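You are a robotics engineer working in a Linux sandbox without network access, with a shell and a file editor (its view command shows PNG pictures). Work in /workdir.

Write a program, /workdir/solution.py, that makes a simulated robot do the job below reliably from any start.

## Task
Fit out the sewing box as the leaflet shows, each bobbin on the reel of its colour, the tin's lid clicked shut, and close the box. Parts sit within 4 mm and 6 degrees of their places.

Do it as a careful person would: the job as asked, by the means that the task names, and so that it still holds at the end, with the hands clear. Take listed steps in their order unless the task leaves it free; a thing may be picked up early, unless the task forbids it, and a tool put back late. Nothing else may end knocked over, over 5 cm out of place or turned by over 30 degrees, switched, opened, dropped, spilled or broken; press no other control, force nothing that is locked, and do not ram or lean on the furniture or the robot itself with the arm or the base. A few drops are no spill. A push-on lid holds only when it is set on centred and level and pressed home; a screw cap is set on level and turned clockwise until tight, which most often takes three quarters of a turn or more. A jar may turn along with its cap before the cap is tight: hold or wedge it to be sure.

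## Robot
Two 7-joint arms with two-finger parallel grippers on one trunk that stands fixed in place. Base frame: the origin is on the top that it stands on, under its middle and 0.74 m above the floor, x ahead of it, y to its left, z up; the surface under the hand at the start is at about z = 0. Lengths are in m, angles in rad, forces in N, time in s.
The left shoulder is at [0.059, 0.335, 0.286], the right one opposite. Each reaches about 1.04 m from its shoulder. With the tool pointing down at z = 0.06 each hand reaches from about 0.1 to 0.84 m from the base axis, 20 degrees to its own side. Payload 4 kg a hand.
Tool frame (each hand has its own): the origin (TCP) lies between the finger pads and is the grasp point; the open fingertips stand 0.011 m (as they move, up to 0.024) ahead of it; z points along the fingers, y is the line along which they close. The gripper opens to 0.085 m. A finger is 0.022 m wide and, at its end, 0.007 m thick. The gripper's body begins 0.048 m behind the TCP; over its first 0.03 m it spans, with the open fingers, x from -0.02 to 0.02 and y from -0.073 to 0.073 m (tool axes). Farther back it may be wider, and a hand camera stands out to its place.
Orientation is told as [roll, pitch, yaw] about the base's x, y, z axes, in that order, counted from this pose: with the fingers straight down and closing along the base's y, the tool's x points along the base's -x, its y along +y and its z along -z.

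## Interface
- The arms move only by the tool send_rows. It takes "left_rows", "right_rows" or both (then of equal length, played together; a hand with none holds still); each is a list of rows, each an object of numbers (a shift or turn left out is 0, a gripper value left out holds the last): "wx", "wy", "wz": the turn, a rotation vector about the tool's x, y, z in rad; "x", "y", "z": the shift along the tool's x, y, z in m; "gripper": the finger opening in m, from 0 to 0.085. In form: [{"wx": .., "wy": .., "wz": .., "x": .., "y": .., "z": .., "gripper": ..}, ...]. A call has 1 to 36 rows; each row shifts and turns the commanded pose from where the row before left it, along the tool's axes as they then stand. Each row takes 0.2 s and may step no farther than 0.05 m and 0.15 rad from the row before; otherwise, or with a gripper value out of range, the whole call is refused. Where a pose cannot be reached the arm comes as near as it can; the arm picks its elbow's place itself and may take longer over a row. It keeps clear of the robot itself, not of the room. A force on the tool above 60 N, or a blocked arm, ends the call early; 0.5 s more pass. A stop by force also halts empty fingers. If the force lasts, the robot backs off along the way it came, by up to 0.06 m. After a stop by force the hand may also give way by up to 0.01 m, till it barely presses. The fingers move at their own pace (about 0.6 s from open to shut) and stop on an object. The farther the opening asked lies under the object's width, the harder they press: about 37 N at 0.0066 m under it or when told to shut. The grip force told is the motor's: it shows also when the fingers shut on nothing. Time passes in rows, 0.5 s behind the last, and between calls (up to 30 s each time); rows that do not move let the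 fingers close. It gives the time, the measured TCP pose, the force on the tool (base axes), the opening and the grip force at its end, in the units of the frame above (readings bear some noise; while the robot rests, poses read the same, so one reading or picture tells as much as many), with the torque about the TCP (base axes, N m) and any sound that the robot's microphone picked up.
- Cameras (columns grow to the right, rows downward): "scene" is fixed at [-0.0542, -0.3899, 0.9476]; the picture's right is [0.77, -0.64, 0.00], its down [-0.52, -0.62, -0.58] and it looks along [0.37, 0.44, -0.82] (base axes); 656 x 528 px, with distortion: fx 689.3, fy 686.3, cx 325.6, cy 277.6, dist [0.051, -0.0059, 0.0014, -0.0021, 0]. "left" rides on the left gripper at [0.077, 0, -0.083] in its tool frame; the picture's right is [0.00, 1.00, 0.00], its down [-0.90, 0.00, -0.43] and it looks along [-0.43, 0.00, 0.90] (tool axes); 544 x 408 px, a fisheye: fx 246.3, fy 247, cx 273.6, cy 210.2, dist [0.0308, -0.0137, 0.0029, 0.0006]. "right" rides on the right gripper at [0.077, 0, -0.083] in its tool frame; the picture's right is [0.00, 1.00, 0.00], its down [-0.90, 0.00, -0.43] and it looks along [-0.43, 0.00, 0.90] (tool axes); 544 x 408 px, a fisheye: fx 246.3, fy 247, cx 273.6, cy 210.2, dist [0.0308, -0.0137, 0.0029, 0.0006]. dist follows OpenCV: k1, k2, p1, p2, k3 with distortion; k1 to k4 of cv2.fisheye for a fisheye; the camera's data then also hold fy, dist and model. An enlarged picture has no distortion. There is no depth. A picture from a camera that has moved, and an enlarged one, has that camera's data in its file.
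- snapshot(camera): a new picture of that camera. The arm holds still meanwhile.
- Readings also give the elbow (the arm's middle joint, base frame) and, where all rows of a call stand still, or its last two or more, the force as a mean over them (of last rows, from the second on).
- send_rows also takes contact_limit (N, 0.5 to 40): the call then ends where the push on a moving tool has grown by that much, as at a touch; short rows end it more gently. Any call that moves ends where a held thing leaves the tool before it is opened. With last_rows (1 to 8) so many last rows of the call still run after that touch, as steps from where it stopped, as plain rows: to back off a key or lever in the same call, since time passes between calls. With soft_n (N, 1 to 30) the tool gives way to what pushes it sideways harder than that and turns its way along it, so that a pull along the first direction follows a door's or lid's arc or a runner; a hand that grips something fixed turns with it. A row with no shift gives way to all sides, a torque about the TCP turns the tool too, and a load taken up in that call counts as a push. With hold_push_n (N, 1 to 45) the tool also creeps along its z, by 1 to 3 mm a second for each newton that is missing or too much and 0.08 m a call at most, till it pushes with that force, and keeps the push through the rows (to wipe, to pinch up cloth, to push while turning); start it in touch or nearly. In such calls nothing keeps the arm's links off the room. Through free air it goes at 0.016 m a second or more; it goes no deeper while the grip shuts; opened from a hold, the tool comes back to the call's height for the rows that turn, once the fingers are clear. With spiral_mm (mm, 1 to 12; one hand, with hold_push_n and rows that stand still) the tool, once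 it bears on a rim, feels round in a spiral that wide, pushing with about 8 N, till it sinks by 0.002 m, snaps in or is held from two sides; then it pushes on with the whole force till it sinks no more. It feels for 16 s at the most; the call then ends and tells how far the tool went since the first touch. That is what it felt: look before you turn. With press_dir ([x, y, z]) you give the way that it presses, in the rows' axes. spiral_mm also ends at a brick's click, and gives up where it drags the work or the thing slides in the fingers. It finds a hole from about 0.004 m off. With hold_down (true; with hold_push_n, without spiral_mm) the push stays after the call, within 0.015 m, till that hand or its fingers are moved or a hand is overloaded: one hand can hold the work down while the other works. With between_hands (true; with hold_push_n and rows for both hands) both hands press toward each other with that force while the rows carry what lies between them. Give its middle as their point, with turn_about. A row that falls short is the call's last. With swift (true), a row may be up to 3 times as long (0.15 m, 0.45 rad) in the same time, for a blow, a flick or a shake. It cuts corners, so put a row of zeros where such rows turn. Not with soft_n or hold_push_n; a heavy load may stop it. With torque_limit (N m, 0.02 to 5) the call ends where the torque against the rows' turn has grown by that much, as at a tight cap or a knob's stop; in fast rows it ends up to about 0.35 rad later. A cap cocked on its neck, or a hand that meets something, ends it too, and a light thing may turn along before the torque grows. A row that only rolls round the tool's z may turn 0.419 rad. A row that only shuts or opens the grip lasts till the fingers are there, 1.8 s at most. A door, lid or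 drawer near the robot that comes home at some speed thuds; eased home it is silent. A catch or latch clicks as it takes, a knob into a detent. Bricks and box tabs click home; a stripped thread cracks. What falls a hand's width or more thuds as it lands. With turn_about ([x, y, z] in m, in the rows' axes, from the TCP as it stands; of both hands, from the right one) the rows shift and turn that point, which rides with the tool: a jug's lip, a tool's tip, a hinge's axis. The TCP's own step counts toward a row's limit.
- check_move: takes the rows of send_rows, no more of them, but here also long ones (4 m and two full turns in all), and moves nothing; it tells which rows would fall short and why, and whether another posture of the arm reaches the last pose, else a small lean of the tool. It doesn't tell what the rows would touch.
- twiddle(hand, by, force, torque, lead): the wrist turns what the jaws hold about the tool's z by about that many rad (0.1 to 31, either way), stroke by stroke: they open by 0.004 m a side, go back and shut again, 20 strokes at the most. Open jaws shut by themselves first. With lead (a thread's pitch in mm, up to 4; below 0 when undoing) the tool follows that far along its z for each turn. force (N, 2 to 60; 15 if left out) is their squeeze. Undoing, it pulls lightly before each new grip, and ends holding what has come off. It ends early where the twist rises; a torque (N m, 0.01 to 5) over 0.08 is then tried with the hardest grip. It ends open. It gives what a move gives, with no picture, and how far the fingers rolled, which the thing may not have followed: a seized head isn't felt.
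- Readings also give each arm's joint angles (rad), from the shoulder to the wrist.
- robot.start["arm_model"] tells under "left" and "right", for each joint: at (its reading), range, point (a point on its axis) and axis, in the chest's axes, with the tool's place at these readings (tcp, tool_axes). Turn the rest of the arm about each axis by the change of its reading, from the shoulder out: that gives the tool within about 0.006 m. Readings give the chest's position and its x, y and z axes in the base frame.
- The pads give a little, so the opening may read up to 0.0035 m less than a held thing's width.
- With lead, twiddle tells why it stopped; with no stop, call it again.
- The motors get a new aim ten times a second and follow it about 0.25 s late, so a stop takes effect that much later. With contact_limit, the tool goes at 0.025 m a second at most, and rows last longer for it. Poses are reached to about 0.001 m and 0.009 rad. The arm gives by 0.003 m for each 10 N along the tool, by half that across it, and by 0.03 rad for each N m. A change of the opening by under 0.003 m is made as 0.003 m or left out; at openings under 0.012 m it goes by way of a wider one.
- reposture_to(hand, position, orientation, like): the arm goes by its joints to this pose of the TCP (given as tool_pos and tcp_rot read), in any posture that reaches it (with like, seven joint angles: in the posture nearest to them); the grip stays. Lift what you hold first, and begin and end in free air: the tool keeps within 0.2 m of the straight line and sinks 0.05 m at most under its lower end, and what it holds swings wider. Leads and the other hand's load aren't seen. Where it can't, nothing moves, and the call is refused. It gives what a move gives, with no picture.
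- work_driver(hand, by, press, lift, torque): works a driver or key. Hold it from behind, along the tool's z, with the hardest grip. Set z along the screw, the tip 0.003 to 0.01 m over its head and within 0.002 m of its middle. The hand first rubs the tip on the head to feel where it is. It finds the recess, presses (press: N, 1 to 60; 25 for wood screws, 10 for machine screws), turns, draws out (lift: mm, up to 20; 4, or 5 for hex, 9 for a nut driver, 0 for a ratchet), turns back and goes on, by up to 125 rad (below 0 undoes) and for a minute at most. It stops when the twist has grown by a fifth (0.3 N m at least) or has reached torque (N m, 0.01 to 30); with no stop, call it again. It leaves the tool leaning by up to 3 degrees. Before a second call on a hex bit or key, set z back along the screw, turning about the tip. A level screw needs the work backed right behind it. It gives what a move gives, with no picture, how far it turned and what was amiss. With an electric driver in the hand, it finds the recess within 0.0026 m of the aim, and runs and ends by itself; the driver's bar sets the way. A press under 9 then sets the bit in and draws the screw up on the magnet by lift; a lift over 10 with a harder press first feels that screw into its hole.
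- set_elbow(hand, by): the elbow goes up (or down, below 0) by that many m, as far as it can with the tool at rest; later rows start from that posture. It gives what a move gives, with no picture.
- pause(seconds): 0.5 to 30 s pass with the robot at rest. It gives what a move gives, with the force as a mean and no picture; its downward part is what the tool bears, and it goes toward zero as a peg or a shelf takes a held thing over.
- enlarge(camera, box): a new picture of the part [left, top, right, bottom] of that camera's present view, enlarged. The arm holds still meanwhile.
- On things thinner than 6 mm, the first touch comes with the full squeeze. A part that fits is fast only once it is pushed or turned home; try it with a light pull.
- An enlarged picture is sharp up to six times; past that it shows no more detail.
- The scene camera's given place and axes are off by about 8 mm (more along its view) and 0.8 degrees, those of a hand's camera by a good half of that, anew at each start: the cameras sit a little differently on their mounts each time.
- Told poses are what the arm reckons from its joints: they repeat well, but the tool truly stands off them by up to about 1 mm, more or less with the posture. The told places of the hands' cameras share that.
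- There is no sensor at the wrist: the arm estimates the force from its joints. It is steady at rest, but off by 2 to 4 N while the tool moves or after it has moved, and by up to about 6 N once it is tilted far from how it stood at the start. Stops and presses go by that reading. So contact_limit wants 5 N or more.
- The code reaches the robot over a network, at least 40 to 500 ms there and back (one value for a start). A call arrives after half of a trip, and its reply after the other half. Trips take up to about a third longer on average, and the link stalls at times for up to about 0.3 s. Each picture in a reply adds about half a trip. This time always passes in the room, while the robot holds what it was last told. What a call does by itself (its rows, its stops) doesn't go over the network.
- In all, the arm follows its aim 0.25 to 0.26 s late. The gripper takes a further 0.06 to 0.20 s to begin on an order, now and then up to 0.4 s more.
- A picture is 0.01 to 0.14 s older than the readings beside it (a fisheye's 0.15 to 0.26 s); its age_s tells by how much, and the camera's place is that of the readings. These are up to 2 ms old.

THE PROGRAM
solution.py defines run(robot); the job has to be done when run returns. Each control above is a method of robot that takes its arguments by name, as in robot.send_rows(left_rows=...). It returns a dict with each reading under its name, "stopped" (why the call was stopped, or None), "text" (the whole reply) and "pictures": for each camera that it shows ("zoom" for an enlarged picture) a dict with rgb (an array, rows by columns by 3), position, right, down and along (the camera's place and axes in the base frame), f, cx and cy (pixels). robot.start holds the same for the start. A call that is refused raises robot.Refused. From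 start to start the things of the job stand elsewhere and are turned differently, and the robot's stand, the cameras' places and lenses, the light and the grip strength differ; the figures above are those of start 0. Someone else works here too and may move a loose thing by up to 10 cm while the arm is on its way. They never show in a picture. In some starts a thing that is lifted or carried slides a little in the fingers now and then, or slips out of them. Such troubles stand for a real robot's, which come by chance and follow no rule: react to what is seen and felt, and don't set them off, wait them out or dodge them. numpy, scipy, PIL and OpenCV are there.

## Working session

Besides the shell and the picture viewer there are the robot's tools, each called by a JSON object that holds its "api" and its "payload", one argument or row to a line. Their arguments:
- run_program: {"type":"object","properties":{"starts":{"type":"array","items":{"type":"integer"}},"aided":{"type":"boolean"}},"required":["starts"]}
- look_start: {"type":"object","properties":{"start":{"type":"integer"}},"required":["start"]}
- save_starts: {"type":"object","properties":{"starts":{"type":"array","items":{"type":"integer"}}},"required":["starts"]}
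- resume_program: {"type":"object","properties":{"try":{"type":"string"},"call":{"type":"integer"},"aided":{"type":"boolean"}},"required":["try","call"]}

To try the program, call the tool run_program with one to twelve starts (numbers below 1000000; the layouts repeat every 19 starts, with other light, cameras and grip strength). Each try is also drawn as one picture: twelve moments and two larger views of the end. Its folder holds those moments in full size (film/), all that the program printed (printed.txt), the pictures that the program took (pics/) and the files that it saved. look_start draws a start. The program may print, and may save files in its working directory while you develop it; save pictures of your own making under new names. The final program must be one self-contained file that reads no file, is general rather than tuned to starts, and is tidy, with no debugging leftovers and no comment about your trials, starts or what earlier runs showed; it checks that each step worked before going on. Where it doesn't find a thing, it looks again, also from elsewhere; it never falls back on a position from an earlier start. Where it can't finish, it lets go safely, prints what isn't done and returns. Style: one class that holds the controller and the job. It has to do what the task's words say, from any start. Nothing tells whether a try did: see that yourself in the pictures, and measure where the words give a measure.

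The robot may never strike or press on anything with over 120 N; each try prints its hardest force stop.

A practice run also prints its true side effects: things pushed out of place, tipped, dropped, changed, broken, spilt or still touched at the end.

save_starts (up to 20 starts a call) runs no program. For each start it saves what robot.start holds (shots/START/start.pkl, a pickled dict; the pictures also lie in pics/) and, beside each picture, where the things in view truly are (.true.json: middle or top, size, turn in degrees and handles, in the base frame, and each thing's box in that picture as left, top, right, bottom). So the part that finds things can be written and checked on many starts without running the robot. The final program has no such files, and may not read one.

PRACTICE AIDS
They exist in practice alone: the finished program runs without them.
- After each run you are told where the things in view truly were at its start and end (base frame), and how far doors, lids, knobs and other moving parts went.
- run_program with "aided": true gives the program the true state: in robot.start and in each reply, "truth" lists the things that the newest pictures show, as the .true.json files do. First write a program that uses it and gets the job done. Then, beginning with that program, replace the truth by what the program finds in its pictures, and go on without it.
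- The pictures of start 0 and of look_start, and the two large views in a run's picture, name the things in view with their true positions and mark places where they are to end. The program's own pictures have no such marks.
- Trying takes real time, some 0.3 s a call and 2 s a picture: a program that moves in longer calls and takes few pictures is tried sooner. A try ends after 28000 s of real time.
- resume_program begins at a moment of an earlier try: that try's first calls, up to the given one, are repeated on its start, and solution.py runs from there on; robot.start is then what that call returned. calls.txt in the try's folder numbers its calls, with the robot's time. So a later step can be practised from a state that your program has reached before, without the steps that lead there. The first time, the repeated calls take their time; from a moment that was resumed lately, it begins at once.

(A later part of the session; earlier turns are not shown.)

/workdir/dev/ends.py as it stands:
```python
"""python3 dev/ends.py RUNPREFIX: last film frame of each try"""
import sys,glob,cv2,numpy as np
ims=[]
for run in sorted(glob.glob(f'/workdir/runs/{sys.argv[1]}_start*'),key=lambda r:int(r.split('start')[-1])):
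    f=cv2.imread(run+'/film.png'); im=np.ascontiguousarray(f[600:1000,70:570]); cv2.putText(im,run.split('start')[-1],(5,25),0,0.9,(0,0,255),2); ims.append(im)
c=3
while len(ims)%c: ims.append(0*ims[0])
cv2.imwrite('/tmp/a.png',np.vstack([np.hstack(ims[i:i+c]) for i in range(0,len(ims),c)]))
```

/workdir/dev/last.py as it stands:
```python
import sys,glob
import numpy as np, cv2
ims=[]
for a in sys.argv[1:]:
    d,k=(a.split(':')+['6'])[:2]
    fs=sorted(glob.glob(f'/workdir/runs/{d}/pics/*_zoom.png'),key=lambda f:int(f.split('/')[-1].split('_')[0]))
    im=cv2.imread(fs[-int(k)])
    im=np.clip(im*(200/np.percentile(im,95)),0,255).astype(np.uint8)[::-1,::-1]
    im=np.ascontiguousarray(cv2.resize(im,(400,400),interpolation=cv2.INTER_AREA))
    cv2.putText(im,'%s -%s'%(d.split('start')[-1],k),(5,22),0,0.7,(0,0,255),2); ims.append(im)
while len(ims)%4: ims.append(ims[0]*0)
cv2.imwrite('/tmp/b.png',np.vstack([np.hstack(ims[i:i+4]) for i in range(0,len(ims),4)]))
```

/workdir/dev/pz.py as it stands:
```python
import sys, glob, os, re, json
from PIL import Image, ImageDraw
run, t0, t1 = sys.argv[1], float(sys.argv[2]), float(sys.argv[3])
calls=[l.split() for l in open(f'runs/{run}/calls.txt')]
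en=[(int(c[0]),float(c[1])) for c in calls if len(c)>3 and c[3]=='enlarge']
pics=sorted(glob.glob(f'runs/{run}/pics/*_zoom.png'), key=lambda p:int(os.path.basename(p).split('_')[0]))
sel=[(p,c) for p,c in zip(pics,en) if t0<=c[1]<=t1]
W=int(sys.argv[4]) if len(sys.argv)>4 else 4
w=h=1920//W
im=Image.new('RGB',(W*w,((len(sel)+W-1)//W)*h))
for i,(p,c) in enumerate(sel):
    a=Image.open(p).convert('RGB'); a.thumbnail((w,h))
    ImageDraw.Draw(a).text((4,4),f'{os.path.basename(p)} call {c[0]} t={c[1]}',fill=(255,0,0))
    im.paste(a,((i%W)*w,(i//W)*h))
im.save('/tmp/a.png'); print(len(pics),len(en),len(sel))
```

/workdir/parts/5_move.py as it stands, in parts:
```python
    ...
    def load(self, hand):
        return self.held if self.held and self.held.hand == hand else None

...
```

View /tmp/a.png

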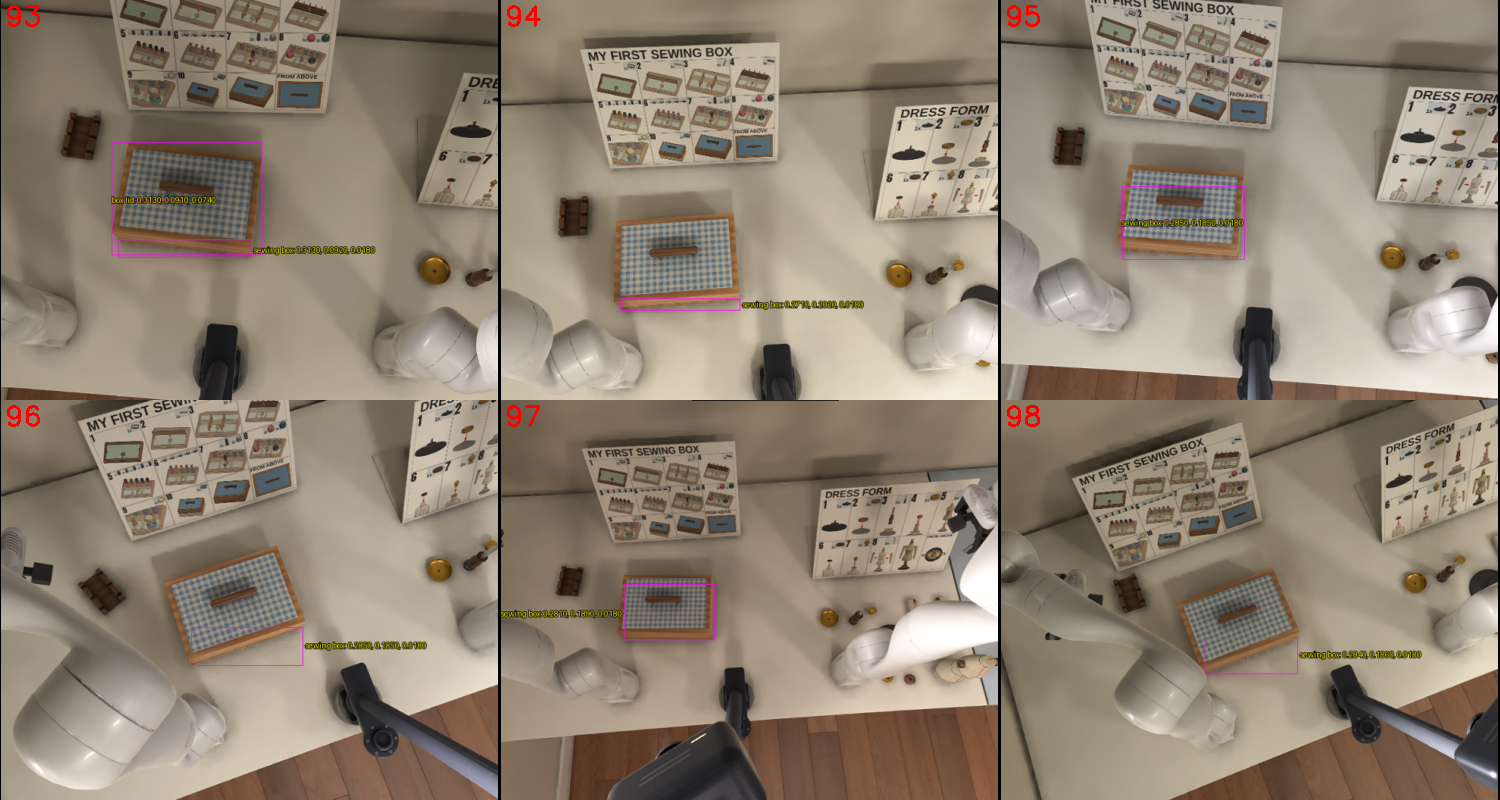

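View /tmp/b.png

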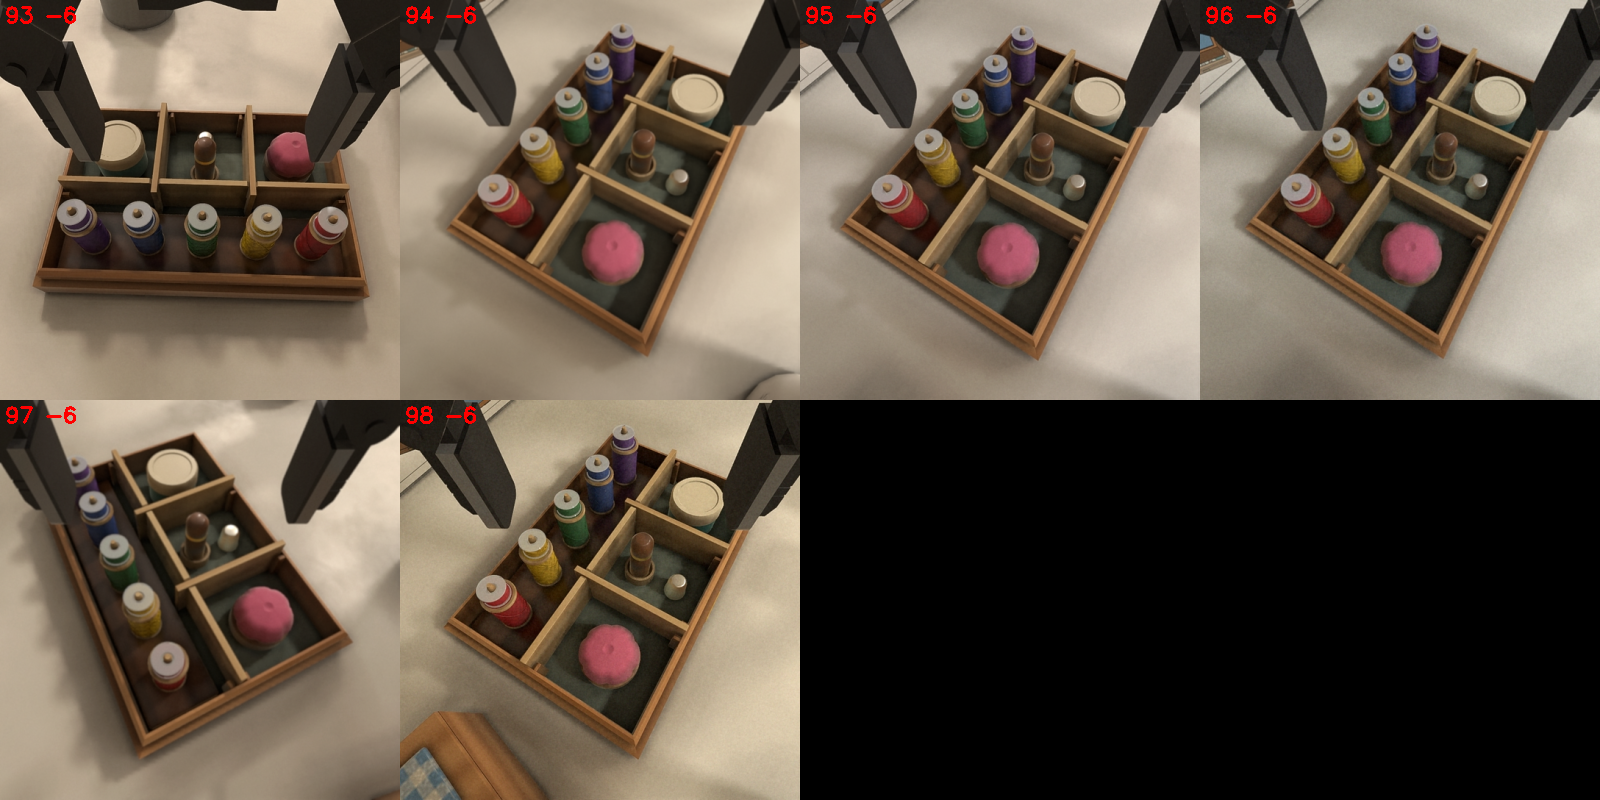

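{"api": "run_program", "payload": {
  "starts": [99,100,101,102,103,127]
}}

```text
start 99: the program ran to its end; ended at 1080 s after 703 calls; force stops 0; side effects: none; picture: runs/042_start99/film.png
truly, at the start (base frame, m): sewing box middle [0.285, 0.185, 0.018], turned -90.0 degrees; long divider middle [0.456, 0.418, 0.026], turned -79.0 degrees; short divider middle [0.422, 0.412, 0.026], turned -79.0 degrees; short divider middle [0.389, 0.405, 0.026], turned -79.0 degrees; peg rail middle [0.354, -0.094, 0.034], turned -89.0 degrees; cotton reel middle [0.214, -0.135, 0.022], turned 177.0 degrees; full bobbin middle [0.141, 0.054, 0.006], turned 5.0 degrees; cotton reel middle [0.27, -0.14, 0.022], turned -154.0 degrees; full bobbin middle [0.48, 0.071, 0.006], turned 139.0 degrees; cotton reel middle [0.223, -0.2, 0.022], turned -36.0 degrees; full bobbin middle [0.175, -0.222, 0.006], turned 82.0 degrees; cotton reel middle [0.08, -0.136, 0.022], turned 62.0 degrees; full bobbin middle [0.132, -0.253, 0.006], turned -62.0 degrees; cotton reel middle [0.277, -0.235, 0.022], turned -178.0 degrees; full bobbin middle [0.1, 0.18, 0.006], turned -30.0 degrees; felt pincushion middle [0.438, 0.141, 0.018], turned -9.0 degrees
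truly, at the end (base frame, m): sewing box middle [0.285, 0.187, 0.018], turned -90.0 degrees; long divider middle [0.292, 0.186, 0.028], turned -90.0 degrees; short divider middle [0.254, 0.147, 0.028], turned -1.0 degrees; short divider middle [0.254, 0.227, 0.028], turned -1.0 degrees; peg rail middle [0.332, 0.187, 0.042], turned -91.0 degrees; cotton reel middle [0.334, 0.277, 0.038], turned -169.0 degrees; full bobbin middle [0.333, 0.277, 0.066], turned 4.0 degrees; cotton reel middle [0.334, 0.232, 0.038], turned -154.0 degrees; full bobbin middle [0.332, 0.232, 0.066], turned 139.0 degrees; cotton reel middle [0.331, 0.187, 0.038], turned 8.0 degrees; full bobbin middle [0.332, 0.187, 0.066], turned 82.0 degrees; cotton reel middle [0.33, 0.142, 0.038], turned 17.0 degrees; full bobbin middle [0.331, 0.142, 0.066], turned -153.0 degrees; cotton reel middle [0.331, 0.097, 0.038], turned -164.0 degrees; full bobbin middle [0.331, 0.097, 0.066], turned -91.0 degrees; felt pincushion middle [0.249, 0.268, 0.026], turned 36.0 degrees
The job is done.

start 100: the program ran to its end; ended at 1066 s after 652 calls; force stops 0; side effects: none; picture: runs/042_start100/film.png
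truly, at the start (base frame, m): sewing box middle [0.285, 0.185, 0.018], turned -90.0 degrees; long divider middle [0.482, 0.449, 0.026], turned -74.0 degrees; short divider middle [0.45, 0.439, 0.026], turned -74.0 degrees; short divider middle [0.417, 0.43, 0.026], turned -74.0 degrees; peg rail middle [0.331, -0.108, 0.034], turned -89.0 degrees; cotton reel middle [0.151, -0.017, 0.022], turned -175.0 degrees; full bobbin middle [0.141, 0.226, 0.006], turned 130.0 degrees; cotton reel middle [0.546, -0.093, 0.022], turned 111.0 degrees; full bobbin middle [0.122, -0.211, 0.006], turned 16.0 degrees; cotton reel middle [0.065, -0.117, 0.022], turned 164.0 degrees; full bobbin middle [0.49, 0.09, 0.006], turned -39.0 degrees; cotton reel middle [0.399, -0.217, 0.022], turned 47.0 degrees; full bobbin middle [0.112, -0.168, 0.006], turned -163.0 degrees; cotton reel middle [0.105, 0.151, 0.022], turned -75.0 degrees; full bobbin middle [0.445, 0.099, 0.006], turned 109.0 degrees; felt pincushion middle [0.57, -0.18, 0.018], turned -70.0 degrees
truly, at the end (base frame, m): sewing box middle [0.285, 0.185, 0.018], turned -90.0 degrees; long divider middle [0.293, 0.185, 0.028], turned -90.0 degrees; short divider middle [0.255, 0.225, 0.028], turned 0.0 degrees; short divider middle [0.255, 0.144, 0.028], turned 0.0 degrees; peg rail middle [0.334, 0.184, 0.042], turned -90.0 degrees; cotton reel middle [0.335, 0.274, 0.038], turned 140.0 degrees; full bobbin middle [0.335, 0.274, 0.066], turned 130.0 degrees; cotton reel middle [0.334, 0.23, 0.038], turned 80.0 degrees; full bobbin middle [0.335, 0.184, 0.066], turned -39.0 degrees; cotton reel middle [0.334, 0.139, 0.038], turned 62.0 degrees; full bobbin middle [0.334, 0.094, 0.066], turned 109.0 degrees; felt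 pincushion middle [0.248, 0.265, 0.026], turned -86.0 degrees; steel thimble middle [0.229, 0.185, 0.019], turned 107.0 degrees; needle case middle [0.266, 0.185, 0.037], turned 2.0 degrees; button tin middle [0.249, 0.105, 0.022], turned -66.0 degrees; box lid middle [0.285, 0.184, 0.074], turned -90.0 degrees
The job is done.

start 101: the program ran to its end; ended at 4011 s after 1435 calls; force stops 0; side effects: none; picture: runs/042_start101/film.png
truly, at the start (base frame, m): sewing box middle [0.28, 0.181, 0.018], turned -87.0 degrees; long divider middle [0.496, 0.365, 0.026], turned -92.0 degrees; short divider middle [0.462, 0.367, 0.026], turned -92.0 degrees; short divider middle [0.428, 0.368, 0.026], turned -92.0 degrees; peg rail middle [0.335, -0.09, 0.034], turned -88.0 degrees; cotton reel middle [0.095, 0.189, 0.022], turned 40.0 degrees; full bobbin middle [0.459, -0.177, 0.006], turned -178.0 degrees; cotton reel middle [0.438, 0.223, 0.022], turned -173.0 degrees; full bobbin middle [0.45, -0.004, 0.006], turned 50.0 degrees; cotton reel middle [0.072, -0.193, 0.022], turned -162.0 degrees; full bobbin middle [0.059, 0.062, 0.006], turned -13.0 degrees; cotton reel middle [0.527, -0.179, 0.022], turned -96.0 degrees; full bobbin middle [0.186, -0.19, 0.006], turned -124.0 degrees; cotton reel middle [0.262, -0.058, 0.022], turned -46.0 degrees; full bobbin middle [0.399, -0.054, 0.006], turned 147.0 degrees; felt pincushion middle [0.459, 0.145, 0.018], turned -141.0 degrees
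truly, at the end (base frame, m): sewing box middle [0.28, 0.181, 0.018], turned -87.0 degrees; long divider middle [0.288, 0.182, 0.028], turned -87.0 degrees; short divider middle [0.248, 0.22, 0.028], turned 3.0 degrees; short divider middle [0.252, 0.139, 0.028], turned 3.0 degrees; peg rail middle [0.329, 0.184, 0.042], turned -87.0 degrees; cotton reel middle [0.324, 0.274, 0.038], turned -33.0 degrees; full bobbin middle [0.324, 0.273, 0.066], turned -160.0 degrees; cotton reel middle [0.327, 0.228, 0.038], turned 175.0 degrees; full bobbin middle [0.327, 0.229, 0.066], turned 53.0 degrees; cotton reel middle [0.329, 0.184, 0.038], turned -89.0 degrees; full bobbin middle [0.038, 0.039, 0.006], turned -46.0 degrees; cotton reel middle [0.331, 0.139, 0.038], turned -33.0 degrees; full bobbin middle [0.186, -0.19, 0.006], turned -124.0 degrees; cotton reel middle [0.333, 0.093, 0.038], turned -28.0 degrees; full bobbin middle [0.399, -0.054, 0.006], turned 147.0 degrees; felt pincushion middle [0.459, 0.145, 0.018], turned -141.0 degrees
At 492 s: the peg rail isn't between the fingers
At 723 s: the green reel has slipped out of the fingers
At 978 s: the right arm was stopped: stopped in row 4 (right hand): the arm was blocked (forearm on something outside); the commanded pose is now the measured one
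At 1352 s: the green bobbin isn't between the fingers
At 1537 s: the green bobbin lies where it can't be gripped
At 1762 s: the green bobbin lies where it can't be gripped
At 1945 s: the green bobbin lies where it can't be gripped
At 2145 s: the green bobbin lies where it can't be gripped
At 2355 s: the green bobbin lies where it can't be gripped
At 2574 s: the green bobbin lies where it can't be gripped
At 2763 s: the green bobbin lies where it can't be gripped
At 2966 s: the green bobbin lies where it can't be gripped
At 3167 s: the green bobbin lies where it can't be gripped
At 3379 s: the green bobbin lies where it can't be gripped
At 3593 s: the green bobbin lies where it can't be gripped
At 3803 s: the green bobbin lies where it can't be gripped
At 4011 s: the green bobbin lies where it can't be gripped
Not in place: green bobbin, blue bobbin, purple bobbin, needle case, thimble, pincushion, button tin, tin lid, box lid

start 102: the program ran to its end; ended at 1062 s after 662 calls; force stops 0; side effects: none; picture: runs/042_start102/film.png
truly, at the start (base frame, m): sewing box middle [0.315, 0.198, 0.018], turned -82.0 degrees; long divider middle [0.496, 0.454, 0.026], turned -81.0 degrees; short divider middle [0.463, 0.449, 0.026], turned -81.0 degrees; short divider middle [0.429, 0.443, 0.026], turned -81.0 degrees; peg rail middle [0.338, -0.103, 0.034], turned -88.0 degrees; cotton reel middle [0.437, -0.126, 0.022], turned -10.0 degrees; full bobbin middle [0.399, -0.065, 0.006], turned 104.0 degrees; cotton reel middle [0.164, 0.25, 0.022], turned 126.0 degrees; full bobbin middle [0.194, 0.0, 0.006], turned 162.0 degrees; cotton reel middle [0.474, -0.051, 0.022], turned 160.0 degrees; full bobbin middle [0.171, 0.089, 0.006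], turned -89.0 degrees; cotton reel middle [0.09, -0.04, 0.022], turned -125.0 degrees; full bobbin middle [0.147, -0.011, 0.006], turned -146.0 degrees; cotton reel middle [0.102, 0.223, 0.022], turned 107.0 degrees; full bobbin middle [0.461, 0.19, 0.006], turned -28.0 degrees; felt pincushion middle [0.472, 0.072, 0.018], turned -51.0 degrees
truly, at the end (base frame, m): sewing box middle [0.314, 0.198, 0.018], turned -82.0 degrees; long divider middle [0.322, 0.2, 0.028], turned -82.0 degrees; short divider middle [0.279, 0.234, 0.028], turned 8.0 degrees; short divider middle [0.289, 0.154, 0.028], turned 8.0 degrees; peg rail middle [0.363, 0.205, 0.042], turned -83.0 degrees; cotton reel middle [0.351, 0.294, 0.038], turned -2.0 degrees; full bobbin middle [0.351, 0.294, 0.066], turned 112.0 degrees; cotton reel middle [0.357, 0.25, 0.038], turned 164.0 degrees; full bobbin middle [0.357, 0.249, 0.066], turned 170.0 degrees; cotton reel middle [0.363, 0.205, 0.038], turned 152.0 degrees; full bobbin middle [0.363, 0.205, 0.066], turned -81.0 degrees; full bobbin middle [0.369, 0.161, 0.066], turned -153.0 degrees; full bobbin middle [0.374, 0.116, 0.066], turned -21.0 degrees; felt pincushion middle [0.266, 0.273, 0.026], turned -58.0 degrees; steel thimble middle [0.258, 0.191, 0.019], turned 125.0 degrees; needle case middle [0.294, 0.196, 0.037], turned -151.0 degrees
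The job is done.

start 103: the program ran to its end; ended at 995 s after 627 calls; force stops 0; side effects: none; picture: runs/042_start103/film.png
truly, at the start (base frame, m): sewing box middle [0.286, 0.09, 0.018], turned -88.0 degrees; long divider middle [0.486, 0.324, 0.026], turned -79.0 degrees; short divider middle [0.453, 0.318, 0.026], turned -79.0 degrees; short divider middle [0.419, 0.312, 0.026], turned -79.0 degrees; peg rail middle [0.325, -0.193, 0.034], turned -90.0 degrees; cotton reel middle [0.219, -0.181, 0.022], turned 141.0 degrees; full bobbin middle [0.127, 0.185, 0.006], turned -152.0 degrees; cotton reel middle [0.224, -0.254, 0.022], turned -123.0 degrees; full bobbin middle [0.169, -0.202, 0.006], turned -156.0 degrees; cotton reel middle [0.12, -0.074, 0.022], turned -159.0 degrees; full bobbin middle [0.402, -0.258, 0.006], turned 5.0 degrees; cotton reel middle [0.074, -0.142, 0.022], turned -74.0 degrees; full bobbin middle [0.071, 0.094, 0.006], turned -14.0 degrees; cotton reel middle [0.254, -0.33, 0.022], turned 158.0 degrees; full bobbin middle [0.15, 0.058, 0.006], turned 68.0 degrees; felt pincushion middle [0.453, 0.009, 0.018], turned -96.0 degrees
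truly, at the end (base frame, m): sewing box middle [0.286, 0.091, 0.018], turned -88.0 degrees; long divider middle [0.295, 0.09, 0.028], turned -88.0 degrees; short divider middle [0.254, 0.129, 0.028], turned 2.0 degrees; short divider middle [0.258, 0.049, 0.028], turned 2.0 degrees; peg rail middle [0.335, 0.093, 0.042], turned -88.0 degrees; cotton reel middle [0.331, 0.183, 0.038], turned 159.0 degrees; full bobbin middle [0.332, 0.183, 0.066], turned -149.0 degrees; cotton reel middle [0.333, 0.138, 0.038], turned -137.0 degrees; full bobbin middle [0.334, 0.138, 0.066], turned -154.0 degrees; cotton reel middle [0.335, 0.093, 0.038], turned -157.0 degrees; full bobbin middle [0.335, 0.093, 0.066], turned 8.0 degrees; cotton reel middle [0.337, 0.047, 0.038], turned 34.0 degrees; full bobbin middle [0.337, 0.048, 0.066], turned 42.0 degrees; cotton reel middle [0.339, 0.002, 0.038], turned 175.0 degrees; full bobbin middle [0.339, 0.003, 0.066], turned 56.0 degrees; felt pincushion middle [0.246, 0.17, 0.026], turned -35.0 degrees
The job is done.

start 127: the program ran to its end; ended at 1095 s after 688 calls; force stops 0; side effects: none; picture: runs/042_start127/film.png
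truly, at the start (base frame, m): sewing box middle [0.289, 0.184, 0.018], turned -79.0 degrees; long divider middle [0.496, 0.463, 0.026], turned -88.0 degrees; short divider middle [0.462, 0.462, 0.026], turned -88.0 degrees; short divider middle [0.428, 0.46, 0.026], turned -88.0 degrees; peg rail middle [0.35, -0.122, 0.034], turned -93.0 degrees; cotton reel middle [0.067, -0.109, 0.022], turned 165.0 degrees; full bobbin middle [0.134, 0.157, 0.006], turned 130.0 degrees; cotton reel middle [0.199, -0.009, 0.022], turned 58.0 degrees; full bobbin middle [0.287, -0.092, 0.006], turned 87.0 degrees; cotton reel middle [0.129, 0.091, 0.022], turned 86.0 degrees; full bobbin middle [0.131, 0.043, 0.006], turned -157.0 degrees; cotton reel middle [0.177, -0.113, 0.022], turned -56.0 degrees; full bobbin middle [0.245, -0.147, 0.006], turned -111.0 degrees; cotton reel middle [0.173, -0.191, 0.022], turned -86.0 degrees; full bobbin middle [0.288, -0.236, 0.006], turned -95.0 degrees; felt pincushion middle [0.45, 0.096, 0.018], turned -14.0 degrees
truly, at the end (base frame, m): sewing box middle [0.289, 0.185, 0.018], turned -79.0 degrees; long divider middle [0.297, 0.185, 0.028], turned -79.0 degrees; short divider middle [0.251, 0.218, 0.028], turned 11.0 degrees; short divider middle [0.267, 0.139, 0.028], turned 10.0 degrees; peg rail middle [0.337, 0.193, 0.042], turned -79.0 degrees; cotton reel middle [0.32, 0.282, 0.038], turned -139.0 degrees; full bobbin middle [0.32, 0.282, 0.066], turned 141.0 degrees; cotton reel middle [0.328, 0.237, 0.038], turned 99.0 degrees; full bobbin middle [0.329, 0.237, 0.066], turned 76.0 degrees; cotton reel middle [0.337, 0.193, 0.038], turned 52.0 degrees; full bobbin middle [0.337, 0.193, 0.066], turned -147.0 degrees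; cotton reel middle [0.346, 0.149, 0.038], turned 15.0 degrees; full bobbin middle [0.345, 0.148, 0.066], turned -103.0 degrees; cotton reel middle [0.354, 0.104, 0.038], turned -60.0 degrees; full bobbin middle [0.354, 0.105, 0.066], turned -84.0 degrees; felt pincushion middle [0.238, 0.258, 0.026], turned 12.0 degrees
At 662 s: the yellow bobbin isn't between the fingers
The job is done.
```

```bash
cd /workdir; awk '($2>940 && $2<1010) || ($2>1290 && $2<1780)' runs/042_start101/calls.txt | awk '{printf "%s %s %s | ", $1,$2,$4}'; echo; ls runs/042_start101/film; cat parts/6_plan.py
```

```text
456 944.7 check_move | 457 951.2 send_rows | 458 953.8 send_rows | 459 954.2 check_move | 460 954.6 check_move | 461 959.5 send_rows | 462 959.8 enlarge | 463 961.5 send_rows | 464 965.0 send_rows | 465 966.7 send_rows | 466 967.0 enlarge | 467 969.7 send_rows | 468 970.2 check_move | 469 975.6 send_rows | 470 976.1 enlarge | 471 978.5 send_rows | 472 978.9 check_move | 473 984.4 send_rows | 474 984.7 enlarge | 475 987.2 send_rows | 476 992.3 send_rows | 477 993.7 send_rows | 478 996.0 send_rows | 479 996.5 check_move | 480 996.9 check_move | 481 1005.0 send_rows | 482 1007.9 send_rows | 483 1008.3 enlarge | 484 1008.8 enlarge | 485 1009.4 check_move | 486 1009.8 check_move | 627 1290.4 check_move | 628 1290.9 check_move | 629 1297.0 send_rows | 630 1297.3 enlarge | 631 1299.0 send_rows | 632 1302.3 send_rows | 633 1304.0 send_rows | 634 1304.3 enlarge | 635 1307.0 send_rows | 636 1307.4 check_move | 637 1309.9 send_rows | 638 1310.3 enlarge | 639 1311.4 enlarge | 640 1313.2 send_rows | 641 1315.4 send_rows | 642 1318.9 send_rows | 643 1322.1 send_rows | 644 1322.5 enlarge | 645 1324.9 send_rows | 646 1327.2 send_rows | 647 1327.5 enlarge | 648 1333.3 check_move | 649 1335.7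 send_rows | 650 1338.2 send_rows | 651 1338.6 check_move | 652 1339.0 check_move | 653 1345.2 send_rows | 654 1345.6 enlarge | 655 1347.2 send_rows | 656 1350.7 send_rows | 657 1352.4 send_rows | 658 1353.9 send_rows | 659 1356.2 send_rows | 660 1357.5 send_rows | 661 1361.5 reposture_to | 662 1362.2 check_move | 663 1362.7 check_move | 664 1367.6 send_rows | 665 1368.0 enlarge | 666 1368.5 enlarge | 667 1369.1 check_move | 668 1374.0 send_rows | 669 1376.8 send_rows | 670 1379.8 check_move | 671 1380.2 check_move | 672 1387.3 send_rows | 673 1389.3 send_rows | 674 1400.4 reposture_to | 675 1406.9 send_rows | 676 1407.3 enlarge | 677 1407.8 enlarge | 678 1411.7 check_move | 679 1418.2 send_rows | 680 1420.9 send_rows | 681 1421.9 check_move | 682 1422.4 check_move | 683 1428.1 send_rows | 684 1430.1 send_rows | 685 1441.8 reposture_to | 686 1448.3 send_rows | 687 1448.7 enlarge | 688 1449.2 enlarge | 689 1449.8 check_move | 690 1456.2 send_rows | 691 1459.1 send_rows | 692 1464.5 check_move | 693 1465.0 check_move | 694 1469.8 send_rows | 695 1471.9 send_rows | 696 1482.0 reposture_to | 697 1487.9 send_rows | 698 1488.2 enlarge | 699 1488.8 enlarge | 700 1498.3 check_move | 701 1498.7 check_move | 702 1500.8 send_rows | 703 1501.1 enlarge | 704 1503.3 check_move | 705 1503.7 check_move | 706 1506.5 send_rows | 707 1507.0 enlarge | 708 1508.5 check_move | 709 1508.8 check_move | 710 1513.3 send_rows | 711 1513.6 enlarge | 712 1521.7 check_move | 713 1525.7 send_rows | 714 1527.0 send_rows | 715 1532.9 reposture_to | 716 1534.2 send_rows | 717 1536.7 send_rows | 718 1552.2 check_move | 719 1552.6 check_move | 720 1556.9 send_rows | 721 1559.0 send_rows | 722 1567.6 reposture_to | 723 1572.8 send_rows | 724 1573.2 enlarge | 725 1573.7 enlarge | 726 1576.3 check_move | 727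 1581.4 send_rows | 728 1583.9 send_rows | 729 1584.8 check_move | 730 1585.3 check_move | 731 1591.0 send_rows | 732 1593.1 send_rows | 733 1604.2 reposture_to | 734 1611.0 send_rows | 735 1611.3 enlarge | 736 1611.8 enlarge | 737 1612.5 check_move | 738 1619.1 send_rows | 739 1621.9 send_rows | 740 1627.1 check_move | 741 1628.8 check_move | 742 1635.1 send_rows | 743 1637.1 send_rows | 744 1649.7 reposture_to | 745 1656.2 send_rows | 746 1656.6 enlarge | 747 1657.1 enlarge | 748 1659.0 check_move | 749 1665.4 send_rows | 750 1667.9 send_rows | 751 1672.1 check_move | 752 1672.7 check_move | 753 1677.5 send_rows | 754 1679.6 send_rows | 755 1689.6 reposture_to | 756 1695.5 send_rows | 757 1695.9 enlarge | 758 1696.4 enlarge | 759 1705.0 check_move | 760 1705.5 check_move | 761 1707.6 send_rows | 762 1708.1 enlarge | 763 1710.5 check_move | 764 1710.8 check_move | 765 1713.7 send_rows | 766 1714.2 enlarge | 767 1715.7 check_move | 768 1716.1 check_move | 769 1720.6 send_rows | 770 1721.0 enlarge | 771 1726.3 check_move | 772 1726.7 check_move | 773 1729.6 send_rows | 774 1731.8 send_rows | 775 1737.8 reposture_to | 776 1740.6 send_rows | 777 1741.1 enlarge | 778 1741.9 check_move | 779 1742.4 check_move | 780 1748.5 send_rows | 781 1748.8 enlarge | 782 1753.1 check_move | 783 1759.5 send_rows | 784 1761.9 send_rows | 785 1771.8 check_move | 786 1772.2 check_move | 787 1776.5 send_rows | 788 1778.6 send_rows | 
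00_0s.png
01_68s.png
02_168s.png
03_320s.png
04_633s.png
05_970s.png
06_1333s.png
07_1841s.png
08_2524s.png
09_2950s.png
10_3453s.png
11_4011s.png
    # Planning

    def obstacles(self, but=None, hand=None):
        """Points that cover all that a hand must keep clear of; for a given hand also the other, if that is loaded."""
        fence, load = self.grid(0.025, (0, 0.6), (-0.8, 0.8)).reshape(-1, 3), hand and self.load(OTHER[hand])
        holder = [moved(self.tool(load.hand), surface(gripper(load.width)))] if load else []
        return np.vstack([TRUNK.surface, self.sheets, self.racks, self.clutter, *holder,
                          fence[:, [2, 1, 0]] + [0.70, 0, 0], fence[:, [1, 2, 0]] + [0, self.wall, 0],
                          *(moved(thing.pose, thing.shape.surface) for thing in self.known(but))])

    @staticmethod
    def clearance(solids, place, points, enough=0.025):
        """How far the solids keep from the points."""
        points = moved(inv(place), points)
        low, high = (solids[:, :3] - solids[:, 3:6]).min(0), (solids[:, :3] + solids[:, 3:6]).max(0)
        points = points[((points > low - enough) & (points < high + enough)).all(1)]
        return distance(solids, points).min(initial=enough)

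    def room(self, pose, points, load=None, opening=0.085):
        """How far a hand keeps from the table, and it and its load from the points."""
        tool, solids = tool_at(pose), gripper(load.width if load else opening)
        room = min(self.clearance(solids, tool, points), lowest(solids, tool) + MM)
        return min(room, self.clearance(load.thing.shape.solids, tool @ load.grip, points)) if load else room

    def route(self, hand, start, goal, points, load=None):
        """The shortest of some simple ways between two poses that is within reach and keeps clear."""
        ways = [[goal]]
        for height in (0.16, 0.24, HIGH):
            up, over = (pose + max(0, height - pose[2]) * UP for pose in (start, goal))
            twist = np.mean([pose[5] - middle_yaw(hand, tool_at(pose)) for pose in (start, goal)])
            ways += [[up, over, goal], [up, goal], [over, goal]]
            for x, y in ((0.33, 0.0), (0.38, 0.25), (0.33, 0.48), (0.28, -0.15)):
                via = np.r_[x, SIDE[hand] * y, (up + over)[2:] / 2]
                via[5] = middle_yaw(hand, tool_at(via)) + twist
                ways += [[up, via, over, goal], [via, over, goal], [up, via, goal]]
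        ways.sort(key=lambda way: norm(np.diff([start, *way], axis=0)[:, :3], axis=1).sum())
        ends = [(pose[:3], self.room(pose, points, load) - MM) for pose in (start, goal)]
        limit = max(1, strain(hand, start), strain(hand, goal)) + 0.01
        for margin in (0.024, 0.008):
            for way in ways:
                poses = steps([start, *way], 0.02, 0.15)
                if all(strain(hand, pose) < limit for pose in poses) and all(
                        self.room(pose, points, load) > min(margin, *(room + 0.05 * norm(pose[:3] - end)
                                                                      for end, room in ends)) for pose in poses):
                    return way
        return None

    @staticmethod
    def side_holds(thing, tilt, makeshift):
        """Ways to hold a thing by its sides, each with the tool's frame in the thing's.

        A tilted pad meets the thing with its lower corner. Makeshift holds, good enough to set it aside,
        may also be higher up or off the pads' middle.
        """
        tips, offsets = thing.tips, [7 * MM * (tilt > 0)]
        if makeshift and thing.shape is not LID:
            top = thing.shape.hull[:, 2].max()
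            tips, offsets = [*tips, 0.45 * top, 0.6 * top], [0, -3 * MM, 3 * MM, -7 * MM, 7 * MM]
        depth = 3 * MM * (tilt > 1.25)
        return [Record(width=thing.width, cost=(0.03 if makeshift else 0.15) * rank,
                       tool=frame(shift, 0, tip + 4 * MM * np.sin(tilt), pitch=sign * tilt) @ DOWN
                       @ frame(sign * offset, 0, depth - fingertip(thing.width)))
                for rank, (tip, offset, shift) in enumerate(product(tips, offsets, thing.shifts))
                for sign in ((1, -1) if tilt else (1,))]

    @staticmethod
    def end_holds(thing):
        """Ways to hold a thing that lies on its side by its top and its bottom."""
        length, height = thing.shape.hull[:, 1:].max(0)
        offsets = length * np.array([0.6, -0.6, 0.8, -0.8] if thing.plan else [0, 0.35, -0.35])
        depth = min(5 * MM, thing.width / 2 - MM)
        return [Record(width=height, cost=0.05 * rank,
                       tool=frame(z=height / 2, roll=roll) @ frame(offset, 0, depth - fingertip(height)))
                for rank, offset in enumerate(offsets) for roll in (np.pi / 2, -np.pi / 2)]

    def stances(self, thing, place, hold, points, spare):
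        """For each hand the turns about the thing's axis at which it can take this hold there, best first."""
        found, solids = {hand: [] for hand in SIDE}, gripper(hold.width + spare)
        points = points[norm(points[:, :2] - place[:2, 3], axis=1) < 0.45 + points[:, 2]]
        middle = moved(place, thing.shape.middle)
        around, close = (points[norm(points - middle, axis=1) < reach] for reach in (0.12, 0.06))
        turns = np.pi * (np.array([0.5, -0.5]) if thing.plan else np.arange(24) / 12)
        for turn in turns - np.pi / 2 * (thing.shape is RAIL and lean(thing.pose) > 1):
            tool = place @ frame(yaw=turn) @ hold.tool
            bottom, askew = lowest(solids, tool), abs(tool[2, 1]) > 0.55 + 0.2 * bool(thing.plan)
            if (askew or bottom < 0.8 * MM or lowest(solids[-4:], tool) < 5 * MM
                    or self.clearance(solids[:8], tool, close, 2 * MM) < MM):
                continue
            near = points[points[:, 2] > bottom - 3 * MM]
            room = min(self.clearance(solids[:-2], tool, near, 0.012), self.clearance(solids[-2:], tool, near) - 0.004)
            sight = np.linspace(middle, moved(tool, self.mount["left"][:3, 3]), 30)[6:]
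            blind = not thing.plan and cKDTree(sight).query(around)[0].min(initial=1) < 5 * MM
            for hand in SIDE if room > MM else ():
                pose = pose_of(tool, middle_yaw(hand, tool))
                effort = max(strain(hand, pose), strain(hand, backed(pose, HOVER)))
                if effort < 1:
                    again = sum(norm(pose - other) < 0.4 for other in thing.tried)
                    found[hand].append(Record(turn=turn, pose=pose, cost=effort ** 2 + 4 * MM / room + again + blind
                                              + 1.5 * abs(pose[3:5]).sum()))
        return {hand: sorted(options, key=lambda option: option.cost) for hand, options in found.items()}

    def inside(self, thing):
        """Whether a thing is within the box's walls."""
        x, y, z = moved(inv(self.box.pose) @ thing.pose, thing.shape.middle)
        return abs(x) < 0.08 and abs(y) < 0.12 and z < 0.08

    def options(self, thing, targets, holds, hands):
        """Ways to take a thing to one of the targets with one of the holds, each with its cost."""
        here, there, found = self.obstacles(thing, hands[0]), self.obstacles(thing), []
        yaws = {hand: self.pose(hand)[5] for hand in hands}
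        spare = RELEASE if thing.done else TIGHT if self.inside(thing) else SPARE
        for hold in holds:
            picks = self.stances(thing, thing.pose, hold, here, spare)
            for index, target in enumerate(targets) if any(picks[hand] for hand in hands) else ():
                puts = self.stances(thing, target, hold, there, RELEASE)
                for hand in hands:
                    cost = hold.cost + 0.05 * index + 0.1 * self.parked(hand)
                    found += [Record(hand=hand, hold=frame(yaw=put.turn) @ hold.tool, width=hold.width, target=target,
                                     spare=spare, spin=pick.turn - put.turn, pick=pick.pose, put=put.pose,
                                     cost=cost + pick.cost + put.cost
                                     + 0.04 * abs(pick.pose[5] - [put.pose[5], yaws[hand]]).sum())
                              for pick, put in product(picks[hand][:6], puts[hand][:6])
                              if thing.symmetric or pick.turn == put.turn]
        return found

    @staticmethod
    def above(pose, target):
        """The pose that holds a thing over its target, clear of all that the box holds."""
        return pose + max(0.03, 0.105 - target[2, 3]) * UP

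    def workable(self, thing, plan):
        """Whether the whole way of a plan is clear and within the arm's reach."""
        hand, load = plan.hand, Record(thing=thing, grip=inv(plan.hold), width=plan.width)
        points, hover, leave = self.obstacles(thing), backed(plan.pick, HOVER), backed(plan.put, HOVER)
        trunk = [self.clearance(thing.shape.solids, frame(z=z) @ thing.pose, TRUNK.surface) for z in (0, LIFT)]
        overhung = trunk[1] < min(0.012, trunk[0] - 0.003)
        plan.lift = [0.025 * UP, LIFT * UP + [0.06 * overhung, 0, 0, 0, 0, 0]]
        out, over = [plan.pick + step for step in plan.lift], self.above(plan.put, plan.target)
        sweeps = (([hover, plan.pick], None, plan.spare), (out, load, 0), ([over, plan.put], None, 0),
                  ([plan.put, leave], None, RELEASE))
        room = self.room(plan.pick, points, load)
        if any(self.room(pose, points, carried, plan.width + spare) < min(MM, room - MM if carried else 1)
               for way, carried, spare in sweeps for pose in steps(way, 0.015, 1)):
            self.dbg('sweep', [round(1000 * min(self.room(pose, points, carried, plan.width + spare) for pose in steps(way, 0.015, 1))) for way, carried, spare in sweeps])  #dbg
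            return False
        there = self.route(hand, self.pose(hand), hover, self.obstacles(None, hand))
        across = there and self.route(hand, out[-1], over, points, load)
        self.dbg('routes', there and len(there), across and len(across))  #dbg
        if not across:
            return False
        self.park(OTHER[hand])
        return self.reaches(hand, [*there, plan.pick] + [*out, *across, plan.put, leave] * (not self.held))

    def plan(self, thing, targets, makeshift=False, hands=tuple(SIDE)):
        """The best way to take a thing to one of the targets, with as little tilt as will do, or None."""
        found, slopes = [], np.array([lean(thing.pose), lean(targets[0])]) * (not thing.notches)
        tilts = [tilt for tilt in np.arange(0, np.pi, 0.25 - 0.1 * makeshift)
                 if abs(tilt - slopes).max() < 0.8 + 0.4 * makeshift and not (thing.notches and lean(targets[0]) > 0.7)]
        tilts.sort(key=lambda tilt: abs(tilt - slopes.mean()))
        families = [self.side_holds(thing, tilt, makeshift) for tilt in tilts]
        if lean(targets[0]) > 0.7 and (thing.top or thing.notches):
            families.append(self.end_holds(thing))
        for index, holds in enumerate(families):
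            found, failed = sorted(found + self.options(thing, targets, holds, hands), key=lambda plan: plan.cost), []
            for plan in found:
                if plan.cost > 3 + index + 1.5 * np.ptp(slopes) and holds is not families[-1] or len(failed) > 7:
                    break
                if not any(other.hand == plan.hand and norm(other.pick - plan.pick) + norm(other.put - plan.put) < 0.2
                           for other in failed):
                    self.dbg('plan', thing.name, plan.hand, np.round(plan.pick, 3), np.round(plan.put, 3), round(plan.cost, 2))  #dbg
                    if self.workable(thing, plan):
                        return plan
                    failed.append(plan)
                    plan.cost = np.inf
            found = [plan for plan in found if plan.cost < np.inf]
        return None

    @staticmethod
    def meetings(thing, hand):
        """Poses in which a hand can hold out a divider: a face looks up to it, the top edge up to the other hand."""
        spots, turns, faces = ((0.44, 0.15), (0.37, 0.17)), (0, 0.4, -0.4), (np.pi / 2, -np.pi / 2)
        return [frame(x, 0, z, SIDE[hand] * np.pi / 4, yaw=turn) @ frame(yaw=face) @ frame(*-thing.shape.middle)
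                for (x, z), turn, face in product(spots, turns, faces)]

    def free_spots(self, thing, slope):
        """Poses on the table, leaning by slope, in which a thing can be left for a while; the roomiest first."""
        form, tree = thing.shape, cKDTree(self.obstacles(thing)[:, :2])
        cells = self.grid(0.02, (0.2, 0.5), (-0.25, 0.5)).reshape(-1, 3)
        drop, found = 2 * MM * (lean(thing.pose) > UPRIGHT), []
        cells = cells if drop else cells[norm(cells[:, :2] - thing.pose[:2, 3], axis=1) > 0.06]
        for yaw in np.arange(8) * np.pi / 4 if thing.plan or slope else (0,):
            pose = frame(z=drop) @ grounded(form, frame(pitch=slope, yaw=yaw) @ frame(*-form.middle))
            cover = moved(pose, form.surface[::len(form.surface) // 150 + 1])
            room = tree.query((cells[:, None] + cover)[..., :2], distance_upper_bound=0.07)[0].min(1).clip(0, 0.07)
            found += [(0.1 * norm(cell - [0.33, 0, 0]) - free, frame(*cell) @ pose)
                      for cell, free in zip(cells, room) if free > 0.008]
        spots = []
        for _, spot in sorted(found, key=lambda option: option[0]):
            if all(norm(spot[:2, 3] - other[:2, 3]) / 0.08 + norm(spot[:3, 1] - other[:3, 1]) > 1 for other in spots):
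                spots.append(spot)
        return spots[:6]
```

View /workdir/runs/042_start101/film.png

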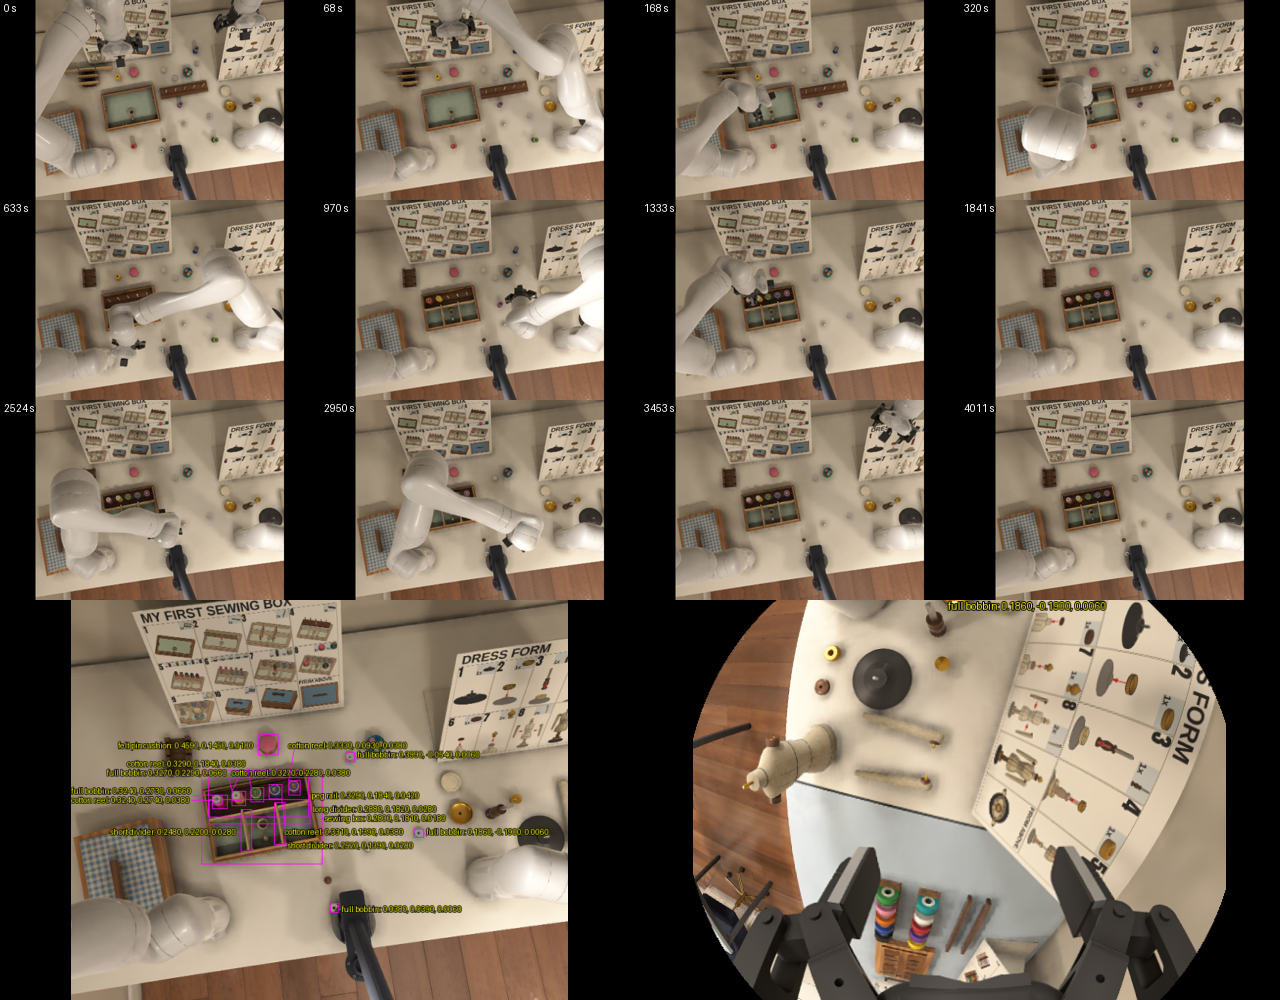

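```bash
cd /workdir; python3 dev/pz.py 042_start101 955 1000 4; cp /tmp/a.png /tmp/c1.png; python3 dev/pz.py 042_start101 1340 1520 4; cp /tmp/a.png /tmp/c2.png; python3 - <<'EOF'
import glob,os,json
run='042_start101'
calls=[l.split() for l in open(f'runs/{run}/calls.txt')]
en=[(int(c[0]),float(c[1])) for c in calls if len(c)>3 and c[3]=='enlarge']
pics=sorted(glob.glob(f'runs/{run}/pics/*_zoom.json'), key=lambda p:int(os.path.basename(p).split('_')[0]))
for p,c in zip(pics,en):
    if 955<c[1]<1000 or 1340<c[1]<1350: j=json.load(open(p)); print(c,j['position'],j['along'])
EOF
python3 dev/ends.py 042; python3 dev/last.py 042_start99 042_start100 042_start102 042_start103 042_start127
```

```text
322 322 4
322 322 12
(462, 959.8) [0.1383, -0.117, 0.1343] [0.8187, -0.1456, -0.5556]
(466, 967.0) [0.1785, -0.1343, 0.0673] [0.8183, -0.1452, -0.5562]
(470, 976.1) [0.3807, -0.0499, 0.2487] [-0.4047, 0.3969, -0.8238]
(474, 984.7) [0.1794, -0.1341, 0.1599] [0.8195, -0.1436, -0.5549]
(654, 1345.6) [0.1067, 0.1458, 0.185] [-0.2178, -0.3805, -0.8988]
```

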